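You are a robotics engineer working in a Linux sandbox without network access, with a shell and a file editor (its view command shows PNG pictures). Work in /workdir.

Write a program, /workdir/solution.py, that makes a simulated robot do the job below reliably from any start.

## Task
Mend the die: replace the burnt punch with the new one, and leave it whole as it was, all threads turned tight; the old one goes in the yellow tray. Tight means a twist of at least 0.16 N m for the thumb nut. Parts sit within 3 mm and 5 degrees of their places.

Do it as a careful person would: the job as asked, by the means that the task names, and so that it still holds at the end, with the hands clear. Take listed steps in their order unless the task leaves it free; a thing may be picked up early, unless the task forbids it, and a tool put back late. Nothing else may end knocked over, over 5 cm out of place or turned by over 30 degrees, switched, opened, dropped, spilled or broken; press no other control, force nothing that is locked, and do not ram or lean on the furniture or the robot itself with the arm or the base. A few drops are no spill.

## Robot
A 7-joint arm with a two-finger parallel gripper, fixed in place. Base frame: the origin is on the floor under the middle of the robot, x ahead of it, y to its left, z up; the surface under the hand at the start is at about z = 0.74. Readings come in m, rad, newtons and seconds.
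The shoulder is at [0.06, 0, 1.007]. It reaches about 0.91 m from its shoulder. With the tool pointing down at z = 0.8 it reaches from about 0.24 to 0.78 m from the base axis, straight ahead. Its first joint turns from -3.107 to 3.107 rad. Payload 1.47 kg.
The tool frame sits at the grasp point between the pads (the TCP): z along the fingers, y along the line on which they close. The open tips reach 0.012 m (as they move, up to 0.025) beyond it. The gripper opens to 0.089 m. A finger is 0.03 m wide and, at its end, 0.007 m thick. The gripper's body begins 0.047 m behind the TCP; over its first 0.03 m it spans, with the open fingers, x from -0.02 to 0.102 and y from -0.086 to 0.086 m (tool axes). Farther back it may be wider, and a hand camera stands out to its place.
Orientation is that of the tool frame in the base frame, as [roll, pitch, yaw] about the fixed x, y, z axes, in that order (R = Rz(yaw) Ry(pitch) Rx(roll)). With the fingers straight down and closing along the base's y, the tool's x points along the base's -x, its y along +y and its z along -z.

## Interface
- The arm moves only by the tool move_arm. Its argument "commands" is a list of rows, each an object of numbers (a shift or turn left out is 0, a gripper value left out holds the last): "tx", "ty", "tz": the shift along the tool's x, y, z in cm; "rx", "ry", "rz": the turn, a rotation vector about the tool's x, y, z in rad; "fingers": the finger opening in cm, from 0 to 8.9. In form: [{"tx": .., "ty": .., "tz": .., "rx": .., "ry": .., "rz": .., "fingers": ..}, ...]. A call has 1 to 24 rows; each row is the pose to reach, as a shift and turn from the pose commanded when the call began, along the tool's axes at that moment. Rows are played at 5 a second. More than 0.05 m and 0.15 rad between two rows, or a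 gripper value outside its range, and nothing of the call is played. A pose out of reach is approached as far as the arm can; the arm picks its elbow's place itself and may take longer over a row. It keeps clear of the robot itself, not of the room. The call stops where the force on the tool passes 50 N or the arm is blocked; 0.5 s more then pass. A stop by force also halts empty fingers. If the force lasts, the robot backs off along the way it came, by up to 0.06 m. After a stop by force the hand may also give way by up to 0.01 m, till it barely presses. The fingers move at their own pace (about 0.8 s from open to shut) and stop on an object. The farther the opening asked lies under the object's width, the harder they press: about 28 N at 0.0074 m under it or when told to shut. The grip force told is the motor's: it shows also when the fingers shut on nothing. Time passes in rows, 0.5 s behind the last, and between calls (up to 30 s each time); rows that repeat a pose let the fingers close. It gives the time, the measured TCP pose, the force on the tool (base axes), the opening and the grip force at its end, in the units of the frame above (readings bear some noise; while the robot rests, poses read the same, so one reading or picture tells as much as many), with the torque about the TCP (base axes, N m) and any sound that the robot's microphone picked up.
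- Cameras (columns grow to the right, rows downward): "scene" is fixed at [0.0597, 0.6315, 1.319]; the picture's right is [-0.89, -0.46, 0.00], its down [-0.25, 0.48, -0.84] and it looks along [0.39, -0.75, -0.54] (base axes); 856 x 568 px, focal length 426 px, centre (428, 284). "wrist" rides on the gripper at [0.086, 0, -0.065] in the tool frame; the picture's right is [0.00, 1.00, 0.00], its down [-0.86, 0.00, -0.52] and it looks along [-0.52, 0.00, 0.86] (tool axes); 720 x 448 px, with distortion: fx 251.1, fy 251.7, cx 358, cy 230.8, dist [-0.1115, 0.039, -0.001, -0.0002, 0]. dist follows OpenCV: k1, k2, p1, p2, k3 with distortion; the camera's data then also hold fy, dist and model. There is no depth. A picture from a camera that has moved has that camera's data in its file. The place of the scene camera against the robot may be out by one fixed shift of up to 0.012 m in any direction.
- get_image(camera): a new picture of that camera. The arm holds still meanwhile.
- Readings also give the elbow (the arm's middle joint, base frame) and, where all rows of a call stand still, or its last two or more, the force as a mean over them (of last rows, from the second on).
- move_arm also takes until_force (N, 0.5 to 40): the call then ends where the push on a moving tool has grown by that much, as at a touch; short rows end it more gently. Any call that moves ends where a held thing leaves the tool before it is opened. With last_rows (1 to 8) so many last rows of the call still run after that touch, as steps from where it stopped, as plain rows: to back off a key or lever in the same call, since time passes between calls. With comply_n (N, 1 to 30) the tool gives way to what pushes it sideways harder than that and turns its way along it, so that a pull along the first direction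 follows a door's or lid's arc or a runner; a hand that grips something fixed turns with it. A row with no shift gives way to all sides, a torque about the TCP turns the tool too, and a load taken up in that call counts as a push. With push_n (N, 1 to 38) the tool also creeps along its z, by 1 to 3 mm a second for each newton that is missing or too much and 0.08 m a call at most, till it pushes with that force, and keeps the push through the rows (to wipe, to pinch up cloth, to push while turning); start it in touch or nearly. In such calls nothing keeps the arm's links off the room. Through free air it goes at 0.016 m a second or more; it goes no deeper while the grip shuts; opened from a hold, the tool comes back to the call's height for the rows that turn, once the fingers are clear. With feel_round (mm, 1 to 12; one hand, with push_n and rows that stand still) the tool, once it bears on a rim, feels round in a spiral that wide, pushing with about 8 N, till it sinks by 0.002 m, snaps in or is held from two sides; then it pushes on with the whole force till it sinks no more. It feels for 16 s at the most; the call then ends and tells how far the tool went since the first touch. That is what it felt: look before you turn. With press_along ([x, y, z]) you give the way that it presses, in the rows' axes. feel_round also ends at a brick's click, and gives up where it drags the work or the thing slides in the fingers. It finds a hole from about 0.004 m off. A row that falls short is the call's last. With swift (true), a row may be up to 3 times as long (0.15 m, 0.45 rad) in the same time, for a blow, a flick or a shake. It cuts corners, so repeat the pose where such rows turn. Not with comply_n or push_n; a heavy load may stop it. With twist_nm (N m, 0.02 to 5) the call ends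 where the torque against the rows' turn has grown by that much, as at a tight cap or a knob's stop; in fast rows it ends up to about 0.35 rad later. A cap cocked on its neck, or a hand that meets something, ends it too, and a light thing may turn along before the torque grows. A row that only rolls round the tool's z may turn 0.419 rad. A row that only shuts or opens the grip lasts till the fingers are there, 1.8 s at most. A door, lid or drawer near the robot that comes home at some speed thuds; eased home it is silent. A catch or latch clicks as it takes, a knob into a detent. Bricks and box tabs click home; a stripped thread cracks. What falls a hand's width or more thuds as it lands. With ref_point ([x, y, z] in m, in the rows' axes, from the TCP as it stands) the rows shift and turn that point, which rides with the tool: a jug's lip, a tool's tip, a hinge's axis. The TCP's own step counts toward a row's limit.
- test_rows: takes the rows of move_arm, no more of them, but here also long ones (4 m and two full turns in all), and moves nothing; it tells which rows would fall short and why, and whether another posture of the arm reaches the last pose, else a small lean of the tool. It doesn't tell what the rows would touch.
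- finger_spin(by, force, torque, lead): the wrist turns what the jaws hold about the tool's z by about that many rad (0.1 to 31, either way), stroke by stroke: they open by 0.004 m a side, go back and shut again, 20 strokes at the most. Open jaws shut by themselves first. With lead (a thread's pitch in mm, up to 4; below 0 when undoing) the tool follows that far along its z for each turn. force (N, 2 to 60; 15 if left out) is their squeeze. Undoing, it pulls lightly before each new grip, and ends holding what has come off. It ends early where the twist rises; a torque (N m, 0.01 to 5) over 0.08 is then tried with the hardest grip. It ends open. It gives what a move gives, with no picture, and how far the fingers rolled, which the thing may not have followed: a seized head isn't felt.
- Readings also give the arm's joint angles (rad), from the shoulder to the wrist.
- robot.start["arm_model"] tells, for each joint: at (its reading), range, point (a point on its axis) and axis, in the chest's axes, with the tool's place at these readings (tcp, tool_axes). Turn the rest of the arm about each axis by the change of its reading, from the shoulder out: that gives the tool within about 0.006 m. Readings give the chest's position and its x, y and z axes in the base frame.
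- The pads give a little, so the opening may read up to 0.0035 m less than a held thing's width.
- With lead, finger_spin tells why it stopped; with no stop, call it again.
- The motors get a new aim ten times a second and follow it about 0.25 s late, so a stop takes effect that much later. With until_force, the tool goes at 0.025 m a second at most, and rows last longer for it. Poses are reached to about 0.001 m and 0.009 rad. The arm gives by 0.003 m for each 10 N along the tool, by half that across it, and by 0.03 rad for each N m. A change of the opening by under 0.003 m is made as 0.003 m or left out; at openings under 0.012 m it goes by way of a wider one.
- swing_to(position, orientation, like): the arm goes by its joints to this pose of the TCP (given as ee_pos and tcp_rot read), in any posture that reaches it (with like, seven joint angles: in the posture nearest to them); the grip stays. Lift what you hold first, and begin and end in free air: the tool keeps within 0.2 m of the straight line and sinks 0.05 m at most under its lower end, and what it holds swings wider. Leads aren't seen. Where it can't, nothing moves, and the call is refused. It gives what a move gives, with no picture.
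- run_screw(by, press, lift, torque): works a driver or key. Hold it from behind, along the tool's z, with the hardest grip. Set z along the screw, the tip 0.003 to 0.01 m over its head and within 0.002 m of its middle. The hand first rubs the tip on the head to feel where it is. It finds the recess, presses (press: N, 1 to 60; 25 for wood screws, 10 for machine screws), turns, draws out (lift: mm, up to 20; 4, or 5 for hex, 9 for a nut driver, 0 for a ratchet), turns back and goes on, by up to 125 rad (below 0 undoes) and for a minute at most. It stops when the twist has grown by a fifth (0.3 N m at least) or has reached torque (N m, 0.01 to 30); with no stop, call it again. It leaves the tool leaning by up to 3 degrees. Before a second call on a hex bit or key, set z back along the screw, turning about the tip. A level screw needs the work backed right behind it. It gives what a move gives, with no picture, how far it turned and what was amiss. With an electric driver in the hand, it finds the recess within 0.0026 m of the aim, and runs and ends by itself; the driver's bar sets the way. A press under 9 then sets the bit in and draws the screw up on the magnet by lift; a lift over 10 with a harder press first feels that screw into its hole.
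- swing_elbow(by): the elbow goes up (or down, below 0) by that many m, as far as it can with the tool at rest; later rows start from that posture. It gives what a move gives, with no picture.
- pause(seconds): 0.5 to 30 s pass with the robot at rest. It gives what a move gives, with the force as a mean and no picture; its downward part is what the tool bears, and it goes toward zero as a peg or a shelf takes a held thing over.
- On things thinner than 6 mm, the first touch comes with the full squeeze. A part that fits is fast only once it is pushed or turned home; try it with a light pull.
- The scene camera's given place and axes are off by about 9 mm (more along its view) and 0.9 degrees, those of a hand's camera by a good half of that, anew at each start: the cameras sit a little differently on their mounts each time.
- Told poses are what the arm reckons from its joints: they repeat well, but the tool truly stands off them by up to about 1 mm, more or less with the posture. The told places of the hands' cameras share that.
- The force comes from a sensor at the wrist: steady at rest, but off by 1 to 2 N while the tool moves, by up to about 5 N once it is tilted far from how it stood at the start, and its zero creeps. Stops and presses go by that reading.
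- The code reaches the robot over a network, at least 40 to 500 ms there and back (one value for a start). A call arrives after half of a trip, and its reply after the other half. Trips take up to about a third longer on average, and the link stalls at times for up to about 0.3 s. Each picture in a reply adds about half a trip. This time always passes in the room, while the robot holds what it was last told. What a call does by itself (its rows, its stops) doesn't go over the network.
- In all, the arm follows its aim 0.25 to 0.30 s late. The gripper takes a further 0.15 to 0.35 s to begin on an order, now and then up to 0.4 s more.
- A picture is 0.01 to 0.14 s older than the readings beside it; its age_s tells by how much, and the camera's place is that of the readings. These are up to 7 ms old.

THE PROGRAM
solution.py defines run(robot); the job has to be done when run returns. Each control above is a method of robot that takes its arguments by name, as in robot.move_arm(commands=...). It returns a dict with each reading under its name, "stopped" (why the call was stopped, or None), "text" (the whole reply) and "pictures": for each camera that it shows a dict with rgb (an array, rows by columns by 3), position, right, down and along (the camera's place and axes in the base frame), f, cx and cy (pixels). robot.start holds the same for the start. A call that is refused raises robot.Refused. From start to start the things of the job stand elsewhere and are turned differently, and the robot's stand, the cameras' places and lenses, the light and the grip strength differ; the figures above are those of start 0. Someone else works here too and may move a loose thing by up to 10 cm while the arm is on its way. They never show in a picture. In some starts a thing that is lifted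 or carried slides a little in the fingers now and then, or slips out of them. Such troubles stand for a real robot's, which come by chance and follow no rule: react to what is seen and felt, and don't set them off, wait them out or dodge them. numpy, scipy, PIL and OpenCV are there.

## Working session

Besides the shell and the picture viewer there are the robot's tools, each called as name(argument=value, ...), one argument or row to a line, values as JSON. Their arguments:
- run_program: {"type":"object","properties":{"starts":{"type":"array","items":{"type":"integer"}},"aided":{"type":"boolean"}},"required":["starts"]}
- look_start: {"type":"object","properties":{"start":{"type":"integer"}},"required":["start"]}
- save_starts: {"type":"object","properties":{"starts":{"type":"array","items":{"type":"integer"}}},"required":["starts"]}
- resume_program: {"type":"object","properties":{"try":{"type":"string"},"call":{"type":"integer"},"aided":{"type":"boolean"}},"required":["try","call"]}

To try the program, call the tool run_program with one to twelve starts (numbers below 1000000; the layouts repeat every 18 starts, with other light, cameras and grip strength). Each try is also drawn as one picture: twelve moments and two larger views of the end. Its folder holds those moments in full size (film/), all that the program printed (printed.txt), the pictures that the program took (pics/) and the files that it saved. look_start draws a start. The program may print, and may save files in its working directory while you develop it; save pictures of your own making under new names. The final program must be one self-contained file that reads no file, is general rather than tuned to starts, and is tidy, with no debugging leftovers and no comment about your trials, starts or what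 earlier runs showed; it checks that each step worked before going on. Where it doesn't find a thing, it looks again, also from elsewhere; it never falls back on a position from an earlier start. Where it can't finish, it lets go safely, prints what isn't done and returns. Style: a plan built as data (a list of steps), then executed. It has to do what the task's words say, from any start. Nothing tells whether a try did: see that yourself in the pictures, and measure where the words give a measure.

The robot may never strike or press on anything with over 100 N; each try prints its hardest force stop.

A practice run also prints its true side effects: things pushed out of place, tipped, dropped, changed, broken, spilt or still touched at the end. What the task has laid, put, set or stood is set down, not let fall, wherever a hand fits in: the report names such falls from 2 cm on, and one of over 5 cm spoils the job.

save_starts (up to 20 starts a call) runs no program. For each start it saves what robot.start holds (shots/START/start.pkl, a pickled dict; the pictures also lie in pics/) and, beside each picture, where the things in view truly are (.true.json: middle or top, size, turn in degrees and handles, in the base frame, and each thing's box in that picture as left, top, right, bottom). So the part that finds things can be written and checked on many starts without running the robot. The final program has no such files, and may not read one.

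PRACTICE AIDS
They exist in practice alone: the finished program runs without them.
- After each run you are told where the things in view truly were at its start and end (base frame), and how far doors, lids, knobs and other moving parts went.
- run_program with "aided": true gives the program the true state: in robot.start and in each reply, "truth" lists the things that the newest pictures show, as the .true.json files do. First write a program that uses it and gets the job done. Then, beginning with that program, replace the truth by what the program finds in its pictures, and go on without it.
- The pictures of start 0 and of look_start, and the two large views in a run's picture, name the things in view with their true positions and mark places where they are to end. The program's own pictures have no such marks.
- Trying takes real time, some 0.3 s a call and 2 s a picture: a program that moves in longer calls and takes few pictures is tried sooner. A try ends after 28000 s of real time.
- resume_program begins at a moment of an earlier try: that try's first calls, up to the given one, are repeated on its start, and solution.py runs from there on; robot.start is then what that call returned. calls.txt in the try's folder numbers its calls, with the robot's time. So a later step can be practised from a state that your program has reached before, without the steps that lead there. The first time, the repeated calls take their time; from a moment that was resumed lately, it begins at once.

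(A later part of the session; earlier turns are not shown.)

```bash
cd /workdir; sed -n 1,340p dev/src/5_job.py
```

```text
# ---------------------------------------------------------------- the job

class Job:
    """What is known of the bench, and the steps of the job."""

    def __init__(self, robot):
        self.robot, self.arm = robot, Arm(robot)
        self.told_mount = inverse(self.arm.pose) @ told_camera(robot.start['pictures']['wrist'])
        self.mount = self.told_mount
        self.bench = BENCH
        self.die = None         # on the bench under the die's middle; x along it, y toward the robot
        self.socket = None      # the burnt punch's place along the die
        self.fitted = {RIGHT_NUT, LEFT_NUT, PLATE, BAR, OLD_PUNCH}
        self.last = {}          # where each loose part was last seen, put or lost
        self.dropped = set()
        self.berth = {}         # a place on the bench for each part
        self.failed = []        # tool poses from which the part now wanted could not be gripped
        self.in_hand = None     # the held part's pose in the tool's frame

    def in_die(self, along, height):
        return self.die @ moved(x=along, z=height)

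    def home(self, part):
        return self.in_die(self.socket if part.shank else part.along, part.seat)

    def over_die(self, pose):
        x, y, _ = carry(inverse(self.die), place_of(pose))
        return abs(x) < 0.11 and abs(y) < 0.035

    def top(self):
        """The height of the die's uppermost plate as it now stands."""
        return max([PUNCH_PLATE_TOP] + [layer.seat + layer.height for layer in self.fitted & {BAR, PLATE}])

    # ------------------------------------------------------------ moving about

    def clear_height(self):
        """Where the TCP has to be for the fingers and what they hold to clear the die."""
        return self.bench + DIE_TOP + 0.018 + (self.arm.held.grip if self.arm.held else FINGER_TIP)

    def mind_elbow(self, limit):
        """The elbow drifts sideways as the tool goes about. Past a limit it is brought back."""
        arm = self.arm
        if abs(arm.joints[2]) > limit:
            arm.go(at_height(arm.aim, max(arm.aim[2, 3], self.clear_height() + 0.07)))
            arm.unwind()

    def travel(self, goal, fingers=None):
        """Up to where everything clears the die, across, and gently down to the goal."""
        arm, clear = self.arm, self.clear_height()
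        self.mind_elbow(1.5 if arm.held else 0.7)
        if arm.aim[2, 3] < clear - 0.003:
            arm.go(at_height(arm.aim, clear))
        arm.go(at_height(goal, max(clear, goal[2, 3])), fingers)
        if arm.held and goal[2, 3] < clear - 0.1:       # over a place that was seen to be free
            arm.go(at_height(goal, clear - 0.1))
        if goal[2, 3] < clear:
            arm.go(goal, step=0.02, until_force=10)

    def look(self, picture=None):
        picture = picture or self.robot.get_image(camera='wrist')['pictures']['wrist']
        return View(picture, self.told_mount, self.mount, self.arm.opening)

    def look_down(self, place, height=0.21, yaw=None):
        """A view with the camera over a place, the TCP at a height over the bench."""
        yaw = bearing(place) if yaw is None else yaw
        self.travel(pointing_down((place[0], place[1], self.bench + height), yaw) @ moved(x=-CAMERA_OUT),
                    fingers=None if self.arm.held else 0.07)
        return self.look()

    def touch(self, part):
        """Feels for the top of a part in the die. Gives how much higher it is than expected."""
        top = carry(self.home(part), (0, 0, part.height))
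        tool = pointing_down(top + (0, 0, FINGER_TIP + 0.015), heading(self.die))
        self.travel(min(spun(tool, 2), key=lambda tool: abs(roll_of(tool))), fingers=0.013)
        if not self.arm.creep(tool[2, 3] - 0.035, force=4):
            raise Trouble(f'the {part.name} was not felt')
        return self.arm.pose[2, 3] - finger_tip(self.arm.opening) - top[2]

    def feel_seated(self, part):
        if abs(self.touch(part)) > 0.003:
            raise Trouble(f'the {part.name} is not down in its place')

    # ------------------------------------------------------------ finding the die

    def nuts_seen(self, view, middle, reach):
        """The two thumb nuts on a blue plate near a place, or None."""
        for plate, _ in spot(view, PLATE, self.bench + PLATE.seat, middle, reach, 0.4):
            nuts = [spot(view, NUT, self.bench + NUT.seat, carry(plate, (along, 0, 0)), 0.03, 0.5)
                    for along in (-POST, POST)]
            if all(nuts) and abs(distance(nuts[0][0][0], nuts[1][0][0]) - 2 * POST) < 0.015:
                return [place_of(found[0][0]) for found in nuts]
        return None

    def set_die(self, nuts):
        middle, way = (nuts[0] + nuts[1]) / 2, nuts[1] - nuts[0]
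        yaw = np.arctan2(way[1], way[0])
        if np.sin(yaw - bearing(middle)) < 0:
            yaw += np.pi
        self.die = upright((middle[0], middle[1], self.bench), yaw)

    def find_die(self):
        """Looks over whatever resembles the blue plate, then over the whole bench."""
        view = self.look(self.robot.start['pictures']['wrist'])
        hints = spot(view, PLATE, self.bench + PLATE.seat, SHOULDER + (0.45, 0, 0), 0.6, 0.15)
        ways = [bearing(place_of(pose)) for pose, _ in hints if 0.4 < radius(place_of(pose)) < 0.8][:2]
        for way in ways + [0, -0.4, -0.8, -1.2, 0.4, 0.8, 1.2]:
            place = SHOULDER + 0.68 * np.array([np.cos(way), np.sin(way), 0])
            nuts = self.nuts_seen(self.look_down(place, 0.33), place, 0.3)
            if nuts:
                return self.set_die(nuts)
        raise Trouble('the die was not found')

    def feel_height(self):
        self.bench += self.touch(PLATE)
        self.die = at_height(self.die, self.bench)

    def calibrate(self):
        """Sights the nuts from several sides and solves for the camera's mount and their places."""
        nuts, sightings = (RIGHT_NUT, LEFT_NUT), []
        for along, height, turn in ((POST, 0.20, 0), (0.03, 0.27, 0), (0, 0.21, 1), (POST, 0.21, 1),
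                                    (-POST, 0.21, 1), (-0.03, 0.27, 2), (-POST, 0.20, 2)):
            view = self.look_down(place_of(self.in_die(along, 0)), height, heading(self.die) - turn * np.pi / 2)
            for nut in nuts:
                for guess, _ in spot(view, nut, self.bench + nut.seat, place_of(self.home(nut)), 0.03, 0.5)[:1]:
                    pose, met = fit(view, nut, guess, 'x y z')
                    if met > 0.55:
                        top = carry(pose, (0, 0, nut.height))
                        sightings.append((view, nut, view.project(top), np.linalg.norm(top - place_of(view.camera))))
        if min(sum(seen is nut for _, seen, _, _ in sightings) for nut in nuts) < 3:
            raise Trouble('the thumb nuts were not seen well enough')

        def unpack(values):
            tops = {nut: carry(self.home(nut), (*shift, nut.height)) for nut, shift in zip(nuts, (values[6:8], values[8:]))}
            return self.told_mount @ moved(*values[:3]) @ turned(*values[3:6]), tops

        def misses(values):
            mount, tops = unpack(values)
            result = [values[:3] / 0.03, values[3:6] / 0.05]
            for view, nut, pixel, depth in sightings:
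                view.mount = mount
                result.append((view.project(tops[nut]) - pixel) * depth / view.focal / 0.001)
            return np.concatenate(result)

        solved = least_squares(misses, np.zeros(10), loss='soft_l1', f_scale=0.5, x_scale=0.01)
        self.mount, tops = unpack(solved.x)
        self.set_die(list(tops.values()))
        if (np.median(np.abs(solved.fun[6:])) > 0.7
                or abs(np.linalg.norm(tops[LEFT_NUT] - tops[RIGHT_NUT]) - 2 * POST) > 0.003):
            raise Trouble('the camera could not be calibrated')

    def find_burnt_punch(self):
        """The darker of the two punch heads."""
        view = self.look_down(place_of(self.die))
        shade = {along: np.median(view.map(view.brightness, grid(place_of(self.in_die(along, 0)), 0.005, 0.001),
                                           self.bench + BAR.seat)) for along in (-SOCKET, SOCKET)}
        if min(shade.values()) > 0.75 * max(shade.values()):
            raise Trouble('the burnt punch could not be told from the sound one')
        self.socket = min(shade, key=shade.get)

    # ------------------------------------------------------------ finding loose parts

    def postures(self, part):
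        """The ways in which a part may lie: shape, height of its foot, and what is unknown of its pose."""
        if part not in self.last or part is TRAY:
            return [(part, 0.0, 'x y' if part.round else 'x y yaw')]
        if part.round:
            return ([(part, foot, 'x y') for foot in (0.0, self.top(), part.seat if part.shank else STUD_TOP)]
                    + [(ON_ITS_SIDE[part], foot, '') for foot in (0.0, self.top())])
        return [(part, 0.0, 'x y yaw')] + [(part, foot, 'x y z roll pitch yaw') for foot in (
            part.seat, (part.seat + STUD_TOP) / 2, STUD_TOP, 0.01)]

    def can_lie(self, part, pose, foot):
        """Whether a part at this place would have its foot at that height over the bench."""
        if not self.over_die(pose):
            return foot < 0.03 and radius(place_of(pose)) < 0.9
        if part.round and distance(pose, self.home(part)) < 0.007:
            return foot == STUD_TOP or (part.shank > 0 and foot > 0.03)
        return foot == self.top() if part.round else foot > 0.03

    def sight(self, view, part, postures, middle, reach, least):
        """What the view shows of a part near a place, the surest sighting first."""
        others = [self.home(nut) for nut in self.fitted & {RIGHT_NUT, LEFT_NUT}]
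        others += [pose for other, pose in self.last.items() if other is not part and other.colour == part.colour]
        if self.socket and part.round:
            others.append(self.in_die(-self.socket, 0))
        sightings = []
        for rank, (shape, foot, free) in enumerate(postures):
            for pose, score in spot(view, shape, self.bench + foot, middle, reach, 0.4 if shape.sharp else least + 0.1):
                if not self.can_lie(part, pose, foot) or any(distance(pose, other) < 0.015 for other in others):
                    continue
                if not shape.sharp and foot == 0 and not self.on_bare_bench(view, pose):
                    continue
                if shape.sharp:
                    on_posts = not shape.round and self.over_die(pose)      # which fill its holes
                    pose, met = fit(view, replace(shape, holes=()) if on_posts else shape, pose, free,
                                    0.008 if 'pitch' in free else 0.004)
                    if met < least:
                        continue
                    score = 1 + met + 0.2 * (rank == 0)
                elif not shape.round:       # a lying part matches in more than its head
                    score += 0.2
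                sightings.append(Sighting(shape, pose, view, score))
        return sorted(sightings, key=lambda sighting: -sighting.score)

    @staticmethod
    def on_bare_bench(view, pose):
        """Tells a small loose thing from a like patch on a larger one."""
        return view.share('green', carry(pose, ring(0, 0, 0.03, 24)[0])) > 0.45

    @staticmethod
    def has_hole(seen):
        """Tells a nut, or a picture of one, from the head of a punch."""
        face = seen.view.map(seen.view.brightness, grid(place_of(seen.pose), 0.005, 0.001),
                             seen.pose[2, 3] + seen.shape.height)
        return np.ptp(face) > 0.45 * np.median(face)

    def lookouts(self, last):
        """Views (place, height, yaw) to search with: where a thing should be, then all round the die."""
        along = heading(self.die)
        views = [] if last is None else [(place_of(last), 0.21, None), (place_of(last), 0.33, None)]
        return views + [(carry(self.die, (x, y, 0)), 0.31, yaw) for x, y, yaw in (
            (-0.08, 0.03, along), (0.08, 0.03, along + np.pi), (0, 0.14, None), (-0.12, -0.08, None), (0.12, -0.08, None))]

    def measure(self, part, postures, hint, least):
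        """A close look at a hint: from straight over it, then from beside that. None if it is false."""
        place = place_of(hint.pose)
        for aside in (0.0, 0.06):
            view = self.look_down(carry(upright(place, bearing(place)), (0, aside, 0)),
                                  0.21 + 0.5 * (place[2] - self.bench))
            for seen in self.sight(view, part, postures, place, 0.04, least):
                if not (seen.shape is NEW_PUNCH and self.has_hole(seen)):
                    return seen
        return None

    def locate_hub(self, seen):
        """Settles on which side a dropped nut has its hub."""
        if seen.shape is NUT_ON_RIM:
            return replace(seen, pose=seen.pose @ turned(z=np.pi * hub_is_ahead(seen.view, seen.pose)))
        tools = [moved(z=0.06) @ pose @ grasp(NUT) for pose in spun(seen.pose, 12)]
        self.travel(min(tools, key=lambda tool: self.strain(tool, 0.07)), fingers=0.07)
        return replace(seen, shape=NUT_ON_FACE) if hub_is_up(self.look(), seen.pose) else seen

    def search(self, part, least):
        """Goes from view to view till a hint of the part bears a close look. None if none does."""
        last, postures, tried = self.last.get(part), self.postures(part), []
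        for place, height, yaw in self.lookouts(last):
            view = self.look_down(place, height, yaw)
            hints = self.sight(view, part, postures, place, 0.15 if height < 0.3 else 0.35, least - 0.2)
            if last is not None:
                hints.sort(key=lambda hint: distance(hint.pose, last) - 0.1 * hint.score)
            for hint in hints[:4]:
                if any(distance(hint.pose, other) < 0.015 for other in tried):
                    continue
                seen = self.measure(part, postures, hint, least)
                if seen is not None:
                    return seen
                tried.append(hint.pose)
        return None

    def find(self, part):
        """Finds a loose part and measures it. A second search asks less of its looks."""
        seen = self.search(part, 0.6) or self.search(part, 0.47)
        if seen is None:
            raise Trouble(f'the {part.name} was not found')
        self.last[part] = seen.pose
        return self.locate_hub(seen) if part.along and part in self.dropped else seen

    def free_place(self, part):
        """A bare place in front of the die. Room is left for the plates that have yet to come off."""
        view = self.look_down(carry(self.die, (0.05, 0.12, 0)), 0.30)
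        floor = Floor(view, carry(self.die, (0.05, 0.2, 0)), 0.36, self.bench)
        places = carry(self.die, [(x, y, 0) for x in np.arange(-0.24, 0.32, 0.01) for y in np.arange(0.135, 0.34, 0.005)])
        waiting = [plate for plate in (PLATE, BAR) if plate in self.fitted and part.round]
        for other in waiting + [part]:
            spine = np.outer(np.linspace(-0.5, 0.5, 9) * (other.length - other.width), self.die[:3, 0])
            room = floor.room()(places[:, None] + spine).min(1) - other.width / 2
            room[(radius(places) < 0.29) | (radius(places) > 0.66)] = 0
            astray = np.linalg.norm(places - carry(self.die, (*BERTHS[other], 0)), axis=1)
            best = np.argmax(np.minimum(room, 0.045) - 0.08 * astray)
            pose = upright(places[best], heading(self.die))
            floor.claim(pose, other.length, other.width)
        if room[best] < 0.02:
            raise Trouble(f'there is no room for the {part.name}')
        self.berth[part] = pose

    # ------------------------------------------------------------ choosing holds

    def crowding(self, tool, opening):
        """By how much the hand comes too close to the die as it now stands."""
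        points, gaps = hand_points(opening)
        local = np.abs(carry(inverse(self.die) @ tool, points))
        boxes = [(0, 0.125, 0.04, 0.03), (0, 0.108, 0.024, PUNCH_PLATE_TOP),
                 (SOCKET, 0.009, 0.009, BAR.seat), (POST, 0.012, 0.012, DIE_TOP if PLATE in self.fitted else STUD_TOP)]
        boxes += [(0, layer.length / 2, layer.width / 2, layer.seat + layer.height) for layer in self.fitted & {BAR, PLATE}]
        worst = 0.0
        for x, *half in boxes:
            outside = np.abs(local - (x, 0, 0)) - half
            gap = np.linalg.norm(np.maximum(outside, 0), axis=1) + np.minimum(outside.max(1), 0)
            worst = max(worst, np.max(gaps - gap))
        return worst

    def strain(self, tool, opening):
        """How poor a tool pose is. Over 1 it is out of reach or too close to the die."""
        lean = yaw_and_lean(tool)[1]
        way = bearing(place_of(tool))
        return (300 * max(0, span(moved(z=0.045) @ tool) - SPAN) + 200 * self.crowding(tool, opening)
                + 0.05 * abs(roll_of(tool)) + 10 * max(0, abs(roll_of(tool)) - MAX_ROLL)
                + 0.3 * abs(lean @ (np.cos(way), np.sin(way), 0)) + 2 * max(0, np.linalg.norm(lean) - 1.3))

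    def floor_round(self, seen, view):
        """The free room round a sighted part, as a view shows it."""
        floor = Floor(view, place_of(seen.pose), 0.22, self.bench)
        floor.claim(seen.pose, 1.3 * seen.shape.length, 1.3 * seen.shape.width, bare=True)
        if not seen.shape.round:
            floor.claim(seen.pose @ moved(x=-seen.shape.shank / 2), 1.8 * seen.shape.shank, seen.shape.width, bare=True)
        return floor.room()

    def clutter(self, tool, opening, room):
        """How close the lower parts of the hand come to other things. Over 1 a finger would land on one."""
        points = carry(tool, hand_points(opening)[0])
        heights, gaps = points[:, 2] - self.bench, room(points)
        if heights.min() > 0.08:
            return 0.0
        return 0.9 * np.mean(ramp(gaps[heights <= 0.08], 0.015, 0)) + np.any((heights < 0.02) & (gaps == 0))

    def best_hold(self, seen, pitches, goals=()):
        """The handiest hold on a sighted part that also suits one of the goals, or None."""
        shape, opening = seen.shape, seen.shape.width + 0.018
        room = seen.view and self.floor_round(seen, seen.view)
        options = []
        for pose in spun(seen.pose, 24 if shape.round and room else 2):
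            for pitch in pitches:
                tool = pose @ grasp(shape, pitch)
                strain, clutter = self.strain(tool, opening), self.clutter(tool, opening, room) if room else 0.0
                if max(strain, clutter) >= 1 or (room and self.has_failed(tool)):
                    continue
                in_hand = between_pads(shape, inverse(tool) @ seen.pose)
                arrival = min([self.strain(goal @ inverse(in_hand), opening) for goal in goals], default=0)
                if arrival < 1:
                    options.append((strain + arrival + abs(pitch) + 2 * clutter, tool))
```

```bash
cd /workdir; sed -n 341,700p dev/src/5_job.py
```

```text
        return min(options, key=lambda option: option[0])[1] if options else None

    def has_failed(self, tool):
        return any(distance(tool, other) < 0.025 and np.linalg.norm(rotvec(inverse(other) @ tool)) < 0.7
                   for other in self.failed)

    # ------------------------------------------------------------ handling

    def lower_to(self, tool):
        """Down to a hold. Fingers that meet something just short of it stay a little higher."""
        arm = self.arm
        arm.go(at_height(tool, arm.aim[2, 3]))
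        free = arm.force[2]
        arm.creep(tool[2, 3], force=5, step=0.004)
        if arm.pose[2, 3] > tool[2, 3] + 0.004:
            raise Trouble('the fingers met something on their way down')
        if arm.force[2] > free + 1.5:
            arm.go(at_height(arm.aim, arm.pose[2, 3] + 0.0025))

    def grip(self, part):
        self.arm.fingers(0)
        if abs(self.arm.opening - part.width) > 0.003:
            self.arm.fingers(part.width + 0.018)
            raise Trouble(f'the fingers did not close on the {part.name}')
        self.arm.held = part

    def release(self, gap=0.014):
        part, self.arm.held = self.arm.held, None
        self.arm.fingers(part.width + gap)

    def confirm(self, seen):
        """Makes sure that a part on the bench has not been moved since it was sighted."""
        if self.over_die(seen.pose):
            return
        view, shape = self.look(), seen.shape
        if shape.sharp:
            pose, met = fit(view, shape, seen.pose, 'x y' if shape.round else 'x y yaw')
            there = met > 0.3 and distance(pose, seen.pose) < (0.005 if shape.round else 0.003)
        else:
            there = view.share(shape.colour, carry(seen.pose, ring(0, shape.height, 0.005, 12)[0])) > 0.4
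        if not there:
            raise Trouble(f'the {shape.name} is not where it was')

    def take(self, part, seen, tool):
        """Grips a sighted part and draws it straight up."""
        arm, shape, pose = self.arm, seen.shape, seen.pose
        self.failed.append(tool)
        self.travel(moved(z=0.04) @ tool, fingers=shape.width + 0.018)
        self.confirm(seen)
        self.lower_to(tool)
        self.confirm(seen)
        self.grip(part)
        self.failed.clear()
        self.in_hand = between_pads(shape, inverse(arm.pose) @ pose)
        self.fitted.discard(part)
        if arm.creep(tool[2, 3] + (0.042 if self.over_die(pose) else 0.015), force=20, step=0.005):
            arm.creep(tool[2, 3], force=20)
            self.release()
            self.last[part] = pose
            if part.along and self.over_die(pose):      # a nut whose thread has taken
                self.fitted.add(part)
            raise Trouble(f'the {part.name} is stuck')

    def drag(self, seen):
        """Draws a part that lies too close to other things into the open, under the fingertips."""
        arm, shape = self.arm, seen.shape
        self.failed.clear()
        room = self.floor_round(seen, self.look_down(place_of(seen.pose), 0.33))
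        spine = carry(seen.pose, np.outer(np.linspace(-0.5, 0.5, 9) * max(0, shape.length - shape.width), (1, 0, 0)))
        way = max(ring(0, 0, 0.055, 24)[0], key=lambda way: sum(room(spine + t * way).min() for t in (0.3, 0.6, 1)))
        top = carry(seen.pose, (0, 0, shape.height + shape.hub if shape.sharp else shape.width))
        tool = min((pointing_down(top, yaw, pitch) @ moved(z=-FINGER_TIP)
                    for yaw in np.arange(24) * np.pi / 12 for pitch in np.arange(-0.3, 0.61, 0.15)),
                   key=lambda tool: self.strain(tool, 0.0) + self.clutter(tool, 0.0, room) + tilt(tool))
        if self.over_die(seen.pose) or self.strain(tool, 0.0) > 2:
            raise Trouble(f'the {shape.name} lies where the hand cannot get at it')
        self.travel(moved(z=0.025) @ tool, fingers=0.0)
        arm.creep(tool[2, 3] - 0.01, force=5)
        arm.follow([moved(*(t * way)) @ arm.aim for t in np.maximum(0, np.linspace(-0.4, 1, 15))], push_n=12)
        arm.follow([moved(z=z) @ arm.aim for z in (0.015, 0.03, 0.045, 0.045)])
        arm.aim = arm.pose      # a push leaves the commanded pose unknown

    def stand(self, heel=(0.0, 0.0, 0.0)):
        """Where fallen parts are tipped up: on top of the die, since the hand lying level needs room
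        under it. With a heel, the pose of a part that has been tipped onto it there."""
        x, z, turn = heel
        slant = np.cos(bearing(place_of(self.die)) - heading(self.die))
        place = carry(self.die, (0.045 * slant, 0.004, self.top()))
        return upright(place, bearing(place)) @ inverse(moved(x=x, z=z) @ turned(y=turn))

    def tip_up(self, shape):
        """Gives the held part a quarter turn toward upright, in the arm's plane, and sets it down."""
        self.bring([self.stand()], 0.015)
        self.mind_elbow(0.3)
        tool = self.stand(shape.heel) @ inverse(self.in_hand)
        self.arm.go(moved(z=0.02) @ tool)
        self.set_down(tool)

    def fetch(self, part, goals, pitches=(0.0,)):
        """Picks a part up from wherever it is, in a hold that suits one of the goals, and gives its
        shape. One that has fallen over is first tipped up, one that lies badly first moved."""
        for _ in range(ATTEMPTS):
            seen = Sighting(part, self.home(part)) if part in self.fitted else self.find(part)
            shape = seen.shape
            tool = (self.best_hold(seen, np.arange(-0.25, 0.06, 0.05), [self.stand(shape.heel)]) if shape.heel
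                    else self.best_hold(seen, pitches, goals))
            if tool is not None:
                self.take(part, seen, tool)
                if not shape.heel:
                    return shape
                self.tip_up(shape)
                continue
            tool = self.best_hold(seen, np.arange(-0.3, 0.61, 0.15) if part.round else pitches)
            if tool is None:
                self.drag(seen)
            else:
                self.free_place(part)
                self.take(part, seen, tool)
                self.lay_aside()
        raise Trouble(f'no hold was found on the {part.name}')

    def bring(self, goals, above):
        """Takes the held part to a height over the handiest goal. Gives the tool's pose at that goal."""
        arm = self.arm
        goal = min(goals, key=lambda goal: self.strain(goal @ inverse(self.in_hand), arm.held.width + 0.014)
                   + 0.1 * abs(roll_of(goal @ inverse(self.in_hand)) - roll_of(arm.aim)) + 10 * distance(goal, goals[0]))
        self.travel(moved(z=above + 0.012) @ goal @ inverse(self.in_hand))
        return goal @ inverse(self.in_hand)

    def set_down(self, tool):
        """Lowers the held part till the ground bears it, and lets go."""
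        arm = self.arm
        if not (arm.creep(tool[2, 3] + 0.008, force=4, step=0.004) or arm.creep(tool[2, 3] - 0.015, force=4)):
            raise Trouble(f'the {arm.held.name} found no ground')
        self.last[arm.held] = upright(place_of(at_height(tool @ self.in_hand, self.bench)))
        self.release()
        arm.go(moved(z=0.035) @ arm.aim, step=0.02)

    def berth_poses(self, part):
        if not part.round:
            return spun(self.berth[part], 2)
        place = place_of(self.berth[part])
        return [upright(place, bearing(place) + turn) for turn in np.arange(-3, 4) * 0.5]

    def lay_aside(self):
        self.set_down(self.bring(self.berth_poses(self.arm.held), 0.015))

    def recover(self):
        """After a step that failed: notes where a part was lost, or lays aside the one still held."""
        part = self.arm.held
        if self.arm.has_lost_hold():
            self.last[part], self.arm.held = self.arm.pose, None
            self.dropped.add(part)
        elif part in self.fitted:
            self.release()
        elif part is not None:
            if part not in self.berth:
                self.free_place(part)
            self.lay_aside()

    # ------------------------------------------------------------ the plates and the punches

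    def take_off(self, part):
        if part not in self.berth:
            self.free_place(part)
        if part.along and part in self.fitted:
            self.unscrew(part)
        elif part.along and distance(self.find(part).pose, self.berth[part]) < 0.08:
            return
        else:
            self.fetch(part, self.berth_poses(part))
        self.lay_aside()

    def put_in(self, part):
        """Lowers a plate over the posts, or the new punch into its socket, and feels that it is down."""
        arm, goals = self.arm, spun(self.home(part), 2)
        self.fetch(part, goals, np.arange(-0.2, 0.41, 0.05) if part.round else (0.0,))
        above = (PUNCH_PLATE_TOP if part.round else STUD_TOP) - part.seat
        tool = self.bring(goals, above)
        for shift in [np.zeros(3), *ring(0, 0, 0.002, 6)[0]]:
            arm.go(moved(*shift) @ at_height(tool, arm.aim[2, 3]))
            arm.creep(tool[2, 3] - 0.004, force=8)
            if arm.pose[2, 3] < tool[2, 3] + 0.008:
                break
            arm.creep(tool[2, 3] + above + 0.012, force=20, step=0.005)
        else:
            raise Trouble(f'the {part.name} did not go home')
        self.release()
        self.last[part] = self.home(part)
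        arm.go(moved(z=0.035) @ arm.aim, step=0.02)
        self.feel_seated(part)
        self.fitted.add(part)
        self.last.pop(part)

    def in_tray(self, tray):
        """Whether something dark of a punch's size shows in the tray."""
        cells = grid(place_of(tray.pose), 0.08, 0.001)
        local = np.abs(carry(inverse(tray.pose), np.dstack([cells, np.zeros(cells.shape[:2])])))
        inner = (local[..., 0] < TRAY.length / 2 - 0.004) & (local[..., 1] < TRAY.width / 2 - 0.004)
        brown, shade = (tray.view.map(image, cells, self.bench + TRAY.height)[inner]
                        for image in (tray.view.colour['brown'], tray.view.brightness))
        return np.sum(brown[shade < 0.6 * np.median(shade)]) > 120

    def discard_old_punch(self):
        tray = self.find(TRAY)
        if OLD_PUNCH not in self.fitted and self.in_tray(tray):
            return
        goals = [upright(carry(tray.pose, (x, y, TRAY_FLOOR)), bearing(place_of(tray.pose)) + turn)
                 for x, y in ((0, 0), (-0.025, 0), (0.025, 0), (0, -0.012), (0, 0.012)) for turn in np.arange(-4, 5) * 0.3]
        if self.fetch(OLD_PUNCH, goals, np.arange(0, 0.61, 0.05)) is not OLD_PUNCH:
            goals = [goal @ moved(x=0.01) for goal in goals]        # it lies, with its shank behind
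        tool = self.bring(goals, TRAY.height)
        if not spot(self.look(), TRAY, self.bench, place_of(tray.pose), 0.012, 0.4):
            raise Trouble('the tray is not where it was')
        self.set_down(tool)
        if not self.in_tray(self.find(TRAY)):
            raise Trouble('the burnt punch is not in the tray')

    # ------------------------------------------------------------ the nuts

    def nut_hold(self, nut):
        """The nut's home, turned to face outward, and the pitch with which the arm reaches over it."""
        place = place_of(self.home(nut))
        home = upright(place, bearing(place))
        for pitch in np.arange(0, 0.2, 0.005):
            if span(moved(z=0.016) @ home @ grasp(nut, pitch)) <= SPAN:
                return home, pitch
        raise Trouble(f'the {nut.name} is out of reach')

    def nut_is_fast(self):
        """A light pull on the gripped nut."""
        return self.arm.creep(self.arm.aim[2, 3] + 0.005, force=4, step=0.001)

    def unscrew(self, nut):
        """Turns a nut off its stud, stroke by stroke, and ends holding it."""
        arm = self.arm
        home, pitch = self.nut_hold(nut)
        seat = home @ grasp(nut, pitch)
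        self.travel(moved(z=0.03) @ seat @ turned(z=MAX_ROLL), fingers=nut.width + 0.014)
        self.lower_to(seat @ turned(z=MAX_ROLL))
        for stroke in range(1, 15):
            place = place_of(seat) + (0, 0, min(stroke * 2 * MAX_ROLL * THREAD_LEAD, STUD_TOP - nut.seat + 0.001))
            self.grip(nut)
            arm.roll(-2 * MAX_ROLL, place)
            self.fitted.discard(nut)
            if not self.nut_is_fast():
                self.in_hand = inverse(grasp(nut))
                return
            self.fitted.add(nut)
            self.release(0.008)
            arm.roll(2 * MAX_ROLL, place)
        raise Trouble(f'the {nut.name} does not come off')

    def start_nut(self, nut):
        """Sets a nut on its stud and turns it till the thread takes."""
        if nut in self.fitted:
            return
        arm = self.arm
        home, pitch = self.nut_hold(nut)
        goal = moved(z=STUD_TOP - nut.seat) @ home
        self.fetch(nut, (), (pitch,))
        tool = self.bring([goal], 0.0)
        if not arm.creep(tool[2, 3] - 0.004, force=4, step=0.001):
            raise Trouble('the stud was not felt')
        arm.roll(MAX_ROLL, place_of(at_height(tool, arm.pose[2, 3] - 0.001)), twist_nm=0.1)
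        if not self.nut_is_fast():
            raise Trouble(f'the thread of the {nut.name} did not take')
        self.release(0.008)
        self.fitted.add(nut)
        self.last.pop(nut)

    def tighten(self, nut):
        """Runs a started nut down, then turns it in small steps till the twist is reached."""
        arm = self.arm
        home, pitch = self.nut_hold(nut)
        seat = home @ grasp(nut, pitch)
        rise = STUD_TOP - nut.seat - 0.001
        self.travel(moved(z=rise + 0.03) @ seat @ turned(z=-MAX_ROLL), fingers=nut.width + 0.014)
        self.lower_to(moved(z=rise) @ seat @ turned(z=-MAX_ROLL))
        for _ in range(14):
            turn, rate = (2 * MAX_ROLL, 0.41) if rise > 0.0015 else (3.4, 0.15)
            rise = max(0.0, rise - turn * THREAD_LEAD)
            self.grip(nut)
            seated = arm.roll(turn, place_of(seat) + (0, 0, rise), rate, twist_nm=0.1)
            self.release(0.008)
            if seated:
                break
            arm.roll(-turn, place_of(seat) + (0, 0, rise))
        arm.go(seat @ turned(z=-0.9))
        zero = arm.twist
        self.grip(nut)
        for _ in range(15):
            arm.roll(0.12, place_of(seat), rate=0.04)
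            if arm.twist - zero > TIGHT:
                break
        else:
            raise Trouble(f'the {nut.name} does not get tight')
        self.release()
        self.feel_seated(nut)

    def withdraw(self):
        self.travel(at_height(self.arm.aim, self.bench + 0.32))


PLAN = [
    ('find the die', Job.find_die),
    ('feel its height', Job.feel_height),
    ('calibrate the camera', Job.calibrate),
    ('find the new punch', Job.find, NEW_PUNCH),
    ('find the tray', Job.find, TRAY),
    ('take off the right thumb nut', Job.take_off, RIGHT_NUT),
    ('take off the left thumb nut', Job.take_off, LEFT_NUT),
    ('take off the top plate', Job.take_off, PLATE),
    ('take off the backing bar', Job.take_off, BAR),
    ('find the burnt punch', Job.find_burnt_punch),
    ('put the burnt punch in the tray', Job.discard_old_punch),
    ('put the new punch in', Job.put_in, NEW_PUNCH),
    ('put the backing bar back', Job.put_in, BAR),
    ('put the top plate back', Job.put_in, PLATE),
    ('start the left thumb nut', Job.start_nut, LEFT_NUT),
    ('turn the left thumb nut tight', Job.tighten, LEFT_NUT),
    ('start the right thumb nut', Job.start_nut, RIGHT_NUT),
    ('turn the right thumb nut tight', Job.tighten, RIGHT_NUT),
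    ('see that the burnt punch is still in the tray', Job.discard_old_punch),
]


def attempt(job, name, action, *arguments):
    """Does one step, again from its beginning whenever it fails. Tells whether it was done."""
    for _ in range(ATTEMPTS):
        try:
            job.recover()
            action(job, *arguments)
            return True
        except (Trouble, job.robot.Refused) as trouble:
            print(f'{name}: {trouble}')
    return False


def run(robot):
    job = Job(robot)
    for number, step in enumerate(PLAN):
        if not attempt(job, *step):
            print('Not done: ' + '; '.join(name for name, *_ in PLAN[number:]) + '.')
            break
    else:
        print('The die is mended.')
    attempt(job, 'withdraw', Job.withdraw)
```

```bash
cd /workdir; cat dev/lib.py dev/hook.py dev/drop.py dev/ed.py; ls runs | tail -5; ls runs/027*
```

```text
import glob,os,sys,json,pickle,numpy as np,cv2
np.set_printoptions(precision=4,suppress=True,linewidth=200)
def load():
    ns={'__name__':'sol'}; import types; m=types.ModuleType('sol'); sys.modules['sol']=m
    src=''.join(open(f).read() for f in sorted(glob.glob('/workdir/dev/src/*.py')))
    open('/tmp/sol_all.py','w').write(src)
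    exec(compile(src,'/tmp/sol_all.py','exec'),m.__dict__); return m
S=load()
def tool_of(r):
    T=S.moved(*r['ee_pos']); T[:3,:3]=S.Rotation.from_euler('xyz',r['tcp_rot']).as_matrix(); return T
def start(s): return pickle.load(open(f'/workdir/shots/{s}/start.pkl','rb'))
def told_mount(st): return S.inverse(tool_of(st))@S.told_camera(st['pictures']['wrist'])
def things(s):
    th={}
    for cam in ('scene','wrist'):
        for t in json.load(open(f'/workdir/shots/{s}/pics/000_{cam}.true.json'))['things']:
            if 'centre' in t: th.setdefault(t['name'],t)
    return th
import re
class Run:
    def __init__(s,name):
        s.dir=glob.glob(f'/workdir/runs/{name}*')[0] if not os.path.isdir(f'/workdir/runs/{name}') else f'/workdir/runs/{name}'
        s.log=pickle.load(open(s.dir+'/log.pkl','rb')); s.txt=open(s.dir+('/notes.txt' if os.path.exists(s.dir+'/notes.txt') else '/printed.txt')).read()
        st=s.log[0][2]; s.told=S.inverse(tool_of(st))@S.told_camera(st['pictures']['wrist']) if st['pictures'] else None
        m=re.search(r'calib \[([^\]]*)\]',s.txt); s.mount=s.told
        if m:
            x=np.array(m.group(1).split(),float)/1000; s.mount=s.told@S.moved(*x[:3])@S.turned(*x[3:6])
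            s.nuts=np.array(eval(re.search(r'(\[\[.*\]\]) gap',s.txt).group(1))); s.bench=s.nuts[0,2]-0.16
        s.pics=[i for i,l in enumerate(s.log) if l[2]['pictures']]
    def reading(s,i):
        while 'opening' not in s.log[i][2]: i-=1
        return s.log[i][2]
    def picture(s,i):
        p=dict(s.log[i][2]['pictures']['wrist']); p['rgb']=cv2.imdecode(p['rgb'],1); return p
    def bgr(s,i): return s.picture(i)['rgb'][:,:,::-1].copy()
    def view(s,i): return S.View(s.picture(i),s.told,s.mount,s.reading(i)['opening'])
    def truth(s,i,name): return [t for t in s.log[i][2].get('truth',[]) if t['name']==name and 'centre' in t]
def overlay(run,i,part,pose,size=50,scale=5):
    v=run.view(i); im=run.bgr(i); c=v.project(S.carry(pose,(0,0,part.height))).astype(int)
    x0,y0=c[0]-size,c[1]-size; im=cv2.copyMakeBorder(im,200,200,200,200,0)[y0+200:y0+200+2*size,x0+200:x0+200+2*size]
    im=cv2.resize(im,None,fx=scale,fy=scale,interpolation=cv2.INTER_CUBIC)
    pts,_=S.outline(part,S.carry(S.inverse(pose),S.place_of(v.camera)))[:2]
    for p in v.project(S.carry(pose,pts)): cv2.circle(im,tuple(np.rint((p-[x0,y0]+.5)*scale-.5).astype(int)),1,(0,0,255),-1)
    cv2.putText(im,'%s #%d'%(run.dir.split('/')[-1],i),(3,14),0,0.45,(0,255,255)); return im
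def sheet(ims,cols,out):
    h=max(i.shape[0] for i in ims); w=max(i.shape[1] for i in ims)
    ims=[cv2.copyMakeBorder(i,0,h-i.shape[0],0,w-i.shape[1],0) for i in ims]
    while len(ims)%cols: ims.append(ims[0]*0)
    cv2.imwrite('/workdir/v/'+out,np.vstack([np.hstack(ims[i:i+cols]) for i in range(0,len(ims),cols)]))
def pics(run,idx,cols=3,scale=0.8,out='p.png'):
    ims=[]
    for i in idx:
        im=cv2.resize(run.bgr(i),None,fx=scale,fy=scale,interpolation=cv2.INTER_AREA); cv2.putText(im,'#%d'%i,(3,16),0,0.6,(0,255,255),2); ims.append(im)
    sheet(ims,cols,out)
def calls(r,a,b,text=False):
    for i in range(a,min(b,len(r.log))):
        n,kw,k=r.log[i]
        if n=='get_image': print(i,'pic'); continue
        rows=kw.get('commands',[]); last=rows[-1] if rows else {}
        print(i,n,len(rows),'last',np.round([last.get(x,0) for x in('tx','ty','tz','rx','ry','rz')],2),{a:b for a,b in kw.items() if a!='commands'},'t',k['time'],k['ee_pos'],k['tcp_rot'],'F',k['ft_force'],'op',k['opening'],k['joint angles'],(k['stopped'] or '')[:60])
        if text: print('      ',' | '.join(l for l in k['text'].split('\n') if not l.startswith(('chest','elbow','time','ee_pos','tcp_rot','ft_f','wrist_t','opening','finger_f','joint a'))))
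def job_for(r,i=None):
    j=S.Job.__new__(S.Job); j.bench=getattr(r,'bench',0.74); j.fitted=set(); j.last={}; j.socket=-S.SOCKET
    if hasattr(r,'nuts'): j.set_die(list(r.nuts))
    return j
def crop(r,i,P,size=40,scale=3,text=''):
    c=r.view(i).project(np.array(P)).astype(int); im=cv2.copyMakeBorder(r.bgr(i),300,300,300,300,0)
    c=np.clip(c,-200,900); im=cv2.resize(im[c[1]+300-size:c[1]+300+size,c[0]+300-size:c[0]+300+size],None,fx=scale,fy=scale,interpolation=cv2.INTER_CUBIC)
    cv2.putText(im,'%s #%d'%(r.dir.split('start')[-1],i),(3,14),0,0.45,(0,255,255)); cv2.putText(im,text,(3,30),0,0.45,(0,255,255)); return im


# ======== development hook (not part of the final program)
import pickle as _pickle, time as _time, builtins as _b
_LOG = []
_NOTES = open('notes.txt', 'w')
import warnings; warnings.simplefilter('ignore')
np.set_printoptions(linewidth=250, suppress=True)
_STATE = {'t': 0.0, 'job': None}
def note(*a):
    _b.print('[%4.0f #%d]' % (_STATE['t'], len(_LOG)), *a, file=_NOTES, flush=True)
def print(*a):
    note('PRINT', *a); _b.print('[%.0f]' % _STATE['t'], *a)
def _short(a):
    if isinstance(a, Part): return a.name + ('(face)' if a.hub else '(side)' if a.grip == 0.0265 and not a.seat else '')
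    if isinstance(a, Sighting): return '<%s %s %.2f>' % (_short(a.shape), _short(a.pose), a.score)
    if isinstance(a, np.ndarray) and a.shape == (4, 4):
        return '%s/%s' % (np.round(a[:3, 3], 4), np.round(np.degrees(Rotation.from_matrix(a[:3, :3]).as_euler('xyz')), 1))
    if isinstance(a, (float, np.floating)): return '%.4f' % a
    if isinstance(a, list): return '[' + ', '.join(_short(x) for x in a[:2]) + ']'
    if isinstance(a, (bool, np.bool_, str, type(None))): return str(a)
    return '.'
def _trace(cls, name, extra=None, args=1):
    f = cls.__dict__[name]
    def g(self, *a, **k):
        r = f(self, *a, **k)
        note('  ', name, *[_short(x) for x in a if not isinstance(x, View)][:args], '->', _short(r), extra(self) if extra else '')
        return r
    setattr(cls, name, g)
def _truth_in_hand(job):
    part = job.arm.held; out = ''
    for t in _LOG[-1][2].get('truth', []):
        if 'centre' in t and part.name.split()[-1] in t['name']:
            c = carry(inverse(job.arm.pose), t['centre']) - carry(job.in_hand, (0, 0, part.height / 2))
            if np.linalg.norm(c) < 0.03: out += ' TRUE off %s tilt %s' % (np.round(c * 1000, 1), t.get('tilt'))
    return out
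_trace(Job, 'sight'); _trace(Job, 'find'); _trace(Job, 'best_hold'); _trace(Job, 'drag'); _trace(Job, 'touch'); _trace(Job, 'in_tray', args=0)
_trace(Job, 'free_place', lambda j: {p.name: np.round(carry(inverse(j.die), place_of(b))[:2], 3).tolist() for p, b in j.berth.items()})
_trace(Job, 'bring', lambda j: _short(j.in_hand), 0)
_trace(Job, 'release', lambda j: 'z %.4f' % j.arm.pose[2, 3], 0); _trace(Job, 'nut_is_fast', args=0)
_trace(Job, 'locate_hub', args=0); _trace(Job, 'tip_up', lambda j: np.round(j.arm.joints, 2)); _trace(Arm, 'unwind', lambda a: np.round(a.joints, 2))
_roll = Arm.roll
def _r(self, angle, place, rate=0.41, **o):
    r = _roll(self, angle, place, rate, **o)
    if r or rate < 0.1: note('     roll %.2f' % angle, r, 'twist %.2f' % self.twist, 'j7', self.joints[6])
    return r
Arm.roll = _r
_attempt = attempt
def attempt(job, name, *a):
    _STATE['job'] = job; _STATE['step'] = name; note('==', name); r = _attempt(job, name, *a)
    if name.startswith('calib') and r:
        m = inverse(job.told_mount) @ job.mount
        note('calib', np.round(np.r_[place_of(m), rotvec(m)] * 1000, 2), np.round([carry(job.home(n), (0, 0, HEAD)) for n in (RIGHT_NUT, LEFT_NUT)], 4).tolist(), 'gap')
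    return r
class _Spy:
    def __init__(self, robot):
        self._r = robot; self.start = robot.start; self.Refused = robot.Refused
        self._keep('start', {}, robot.start)
    def _keep(self, name, kw, r):
        k = {a: b for a, b in r.items() if a != 'pictures'}
        k['pictures'] = {c: {a: (b if a != 'rgb' else cv2.imencode('.png', b)[1]) for a, b in p.items()} for c, p in (r.get('pictures') or {}).items() if c == 'wrist'}
        _LOG.append((name, kw, k))
        _STATE['t'] = r.get('time', _STATE['t'])
        if r.get('stopped') and not any(w in str(r['stopped']) for w in ('grew', 'grown', 'as was asked')): note('STOP', r['stopped'], r['ee_pos'])
        if 'heard' in r.get('text', ''): note('HEARD', [l for l in r['text'].split('\n') if 'heard' in l])
    def __getattr__(self, name):
        f = getattr(self._r, name)
        def call(**kw):
            if name == 'move_arm' and 'DROP' in globals(): return DROP(self, f, kw)
            try: r = f(**kw)
            except self.Refused as e:
                note('REFUSED', name, e); raise
            self._keep(name, kw, r); return r
        return call
_run = run
def run(robot):
    t = _time.time()
    try:
        _run(_Spy(robot))
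    finally:
        _pickle.dump(_LOG, open('log.pkl', 'wb'))
        note('real time %.0f' % (_time.time() - t))
_fit = fit
def fit(view, part, guess, free, reach=0.004):
    r = _fit(view, part, guess, free, reach)
    import sys
    if sys._getframe(2).f_code.co_name == 'side_up': note('      side fit', _short(part), '%.2f' % r[1])
    return r
_look = Job.look
def _l(self, picture=None):
    v = _look(self, picture)
    odd = ['%s %s tilt %s' % (t['name'], np.round(carry(inverse(self.die), t['centre']), 3), t.get('tilt')) for t in _LOG[-1][2].get('truth', [])
           if 'centre' in t and abs(t.get('tilt') or 0) > 3 and t['name'].split()[-1] in ('nut', 'punch', 'plate', 'bar') and self.die is not None]
    if odd and odd != _STATE.get('odd'): note('      TRUE', odd)
    _STATE['odd'] = odd
    return v
Job.look = _l


# ======== development only: drops held parts on purpose, to practise the recovery
_D = {'rng': None, 'done': set(), 'left': None, 'key': None}
def DROP(spy, f, kw):
    job, step = _STATE['job'], _STATE.get('step')
    def real(**k):
        r = f(**k); spy._keep('move_arm', k, r); return r
    if _D['rng'] is None:
        _D['rng'] = np.random.default_rng(int(np.sum(spy.start['pictures']['wrist']['rgb']) % 100003) + DROP_SEED)
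    held = job.arm.held
    rows = kw['commands']
    if held is None or held in job.fitted or step in _D['done'] or 'fingers' in rows[0] or kw.get('until_force') in (4, 8) or 'twist_nm' in kw or 'tight' in step:
        return real(**kw)
    if _D['key'] != step:
        _D['key'] = step
        chance = [p for word, p in DROP_CHANCE.items() if word in step]
        if not chance or _D['rng'].random() > chance[0]:
            _D['done'].add(step); return real(**kw)
        _D['left'] = int(_D['rng'].integers(*DROP_ROWS))
    if _D['left'] >= len(rows):
        _D['left'] -= len(rows); return real(**kw)
    k = _D['left']; _D['done'].add(step)
    cut = [dict(r) for r in rows[:k + 3]]
    for r in cut[k:]: r['fingers'] = 100 * held.width + 1.2
    real(**dict(kw, commands=cut))
    real(commands=[{'fingers': 100 * held.width + 1.2}] * 3)
    r = real(commands=[{'fingers': 0}] * 2)
    note('DROPPED', held.name, 'die frame', np.round(carry(inverse(job.die), r['ee_pos']), 3), 'opening', r['opening'])
    return dict(r, stopped='stopped: test')
import glob
def sub(old,new,count=1):
    hits=[p for p in glob.glob('/workdir/dev/src/*.py') if old in open(p).read()]
    assert len(hits)==1,(len(hits),old)
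    s=open(hits[0]).read(); assert s.count(old)==count,(s.count(old),old); open(hits[0],'w').write(s.replace(old,new))
027_start15
027_start16
027_start2
027_start4
027_start6
runs/027_start1:
calls.txt
film
film.png
log.pkl
notes.txt
pics
printed.txt
solution.py

runs/027_start15:
calls.txt
film
film.png
log.pkl
notes.txt
pics
printed.txt
solution.py

runs/027_start16:
calls.txt
film
film.png
log.pkl
notes.txt
pics
printed.txt
solution.py

runs/027_start2:
calls.txt
film
film.png
log.pkl
notes.txt
pics
printed.txt
solution.py

runs/027_start4:
calls.txt
film
film.png
log.pkl
notes.txt
pics
printed.txt
solution.py

runs/027_start6:
calls.txt
film
film.png
log.pkl
notes.txt
pics
printed.txt
solution.py
```

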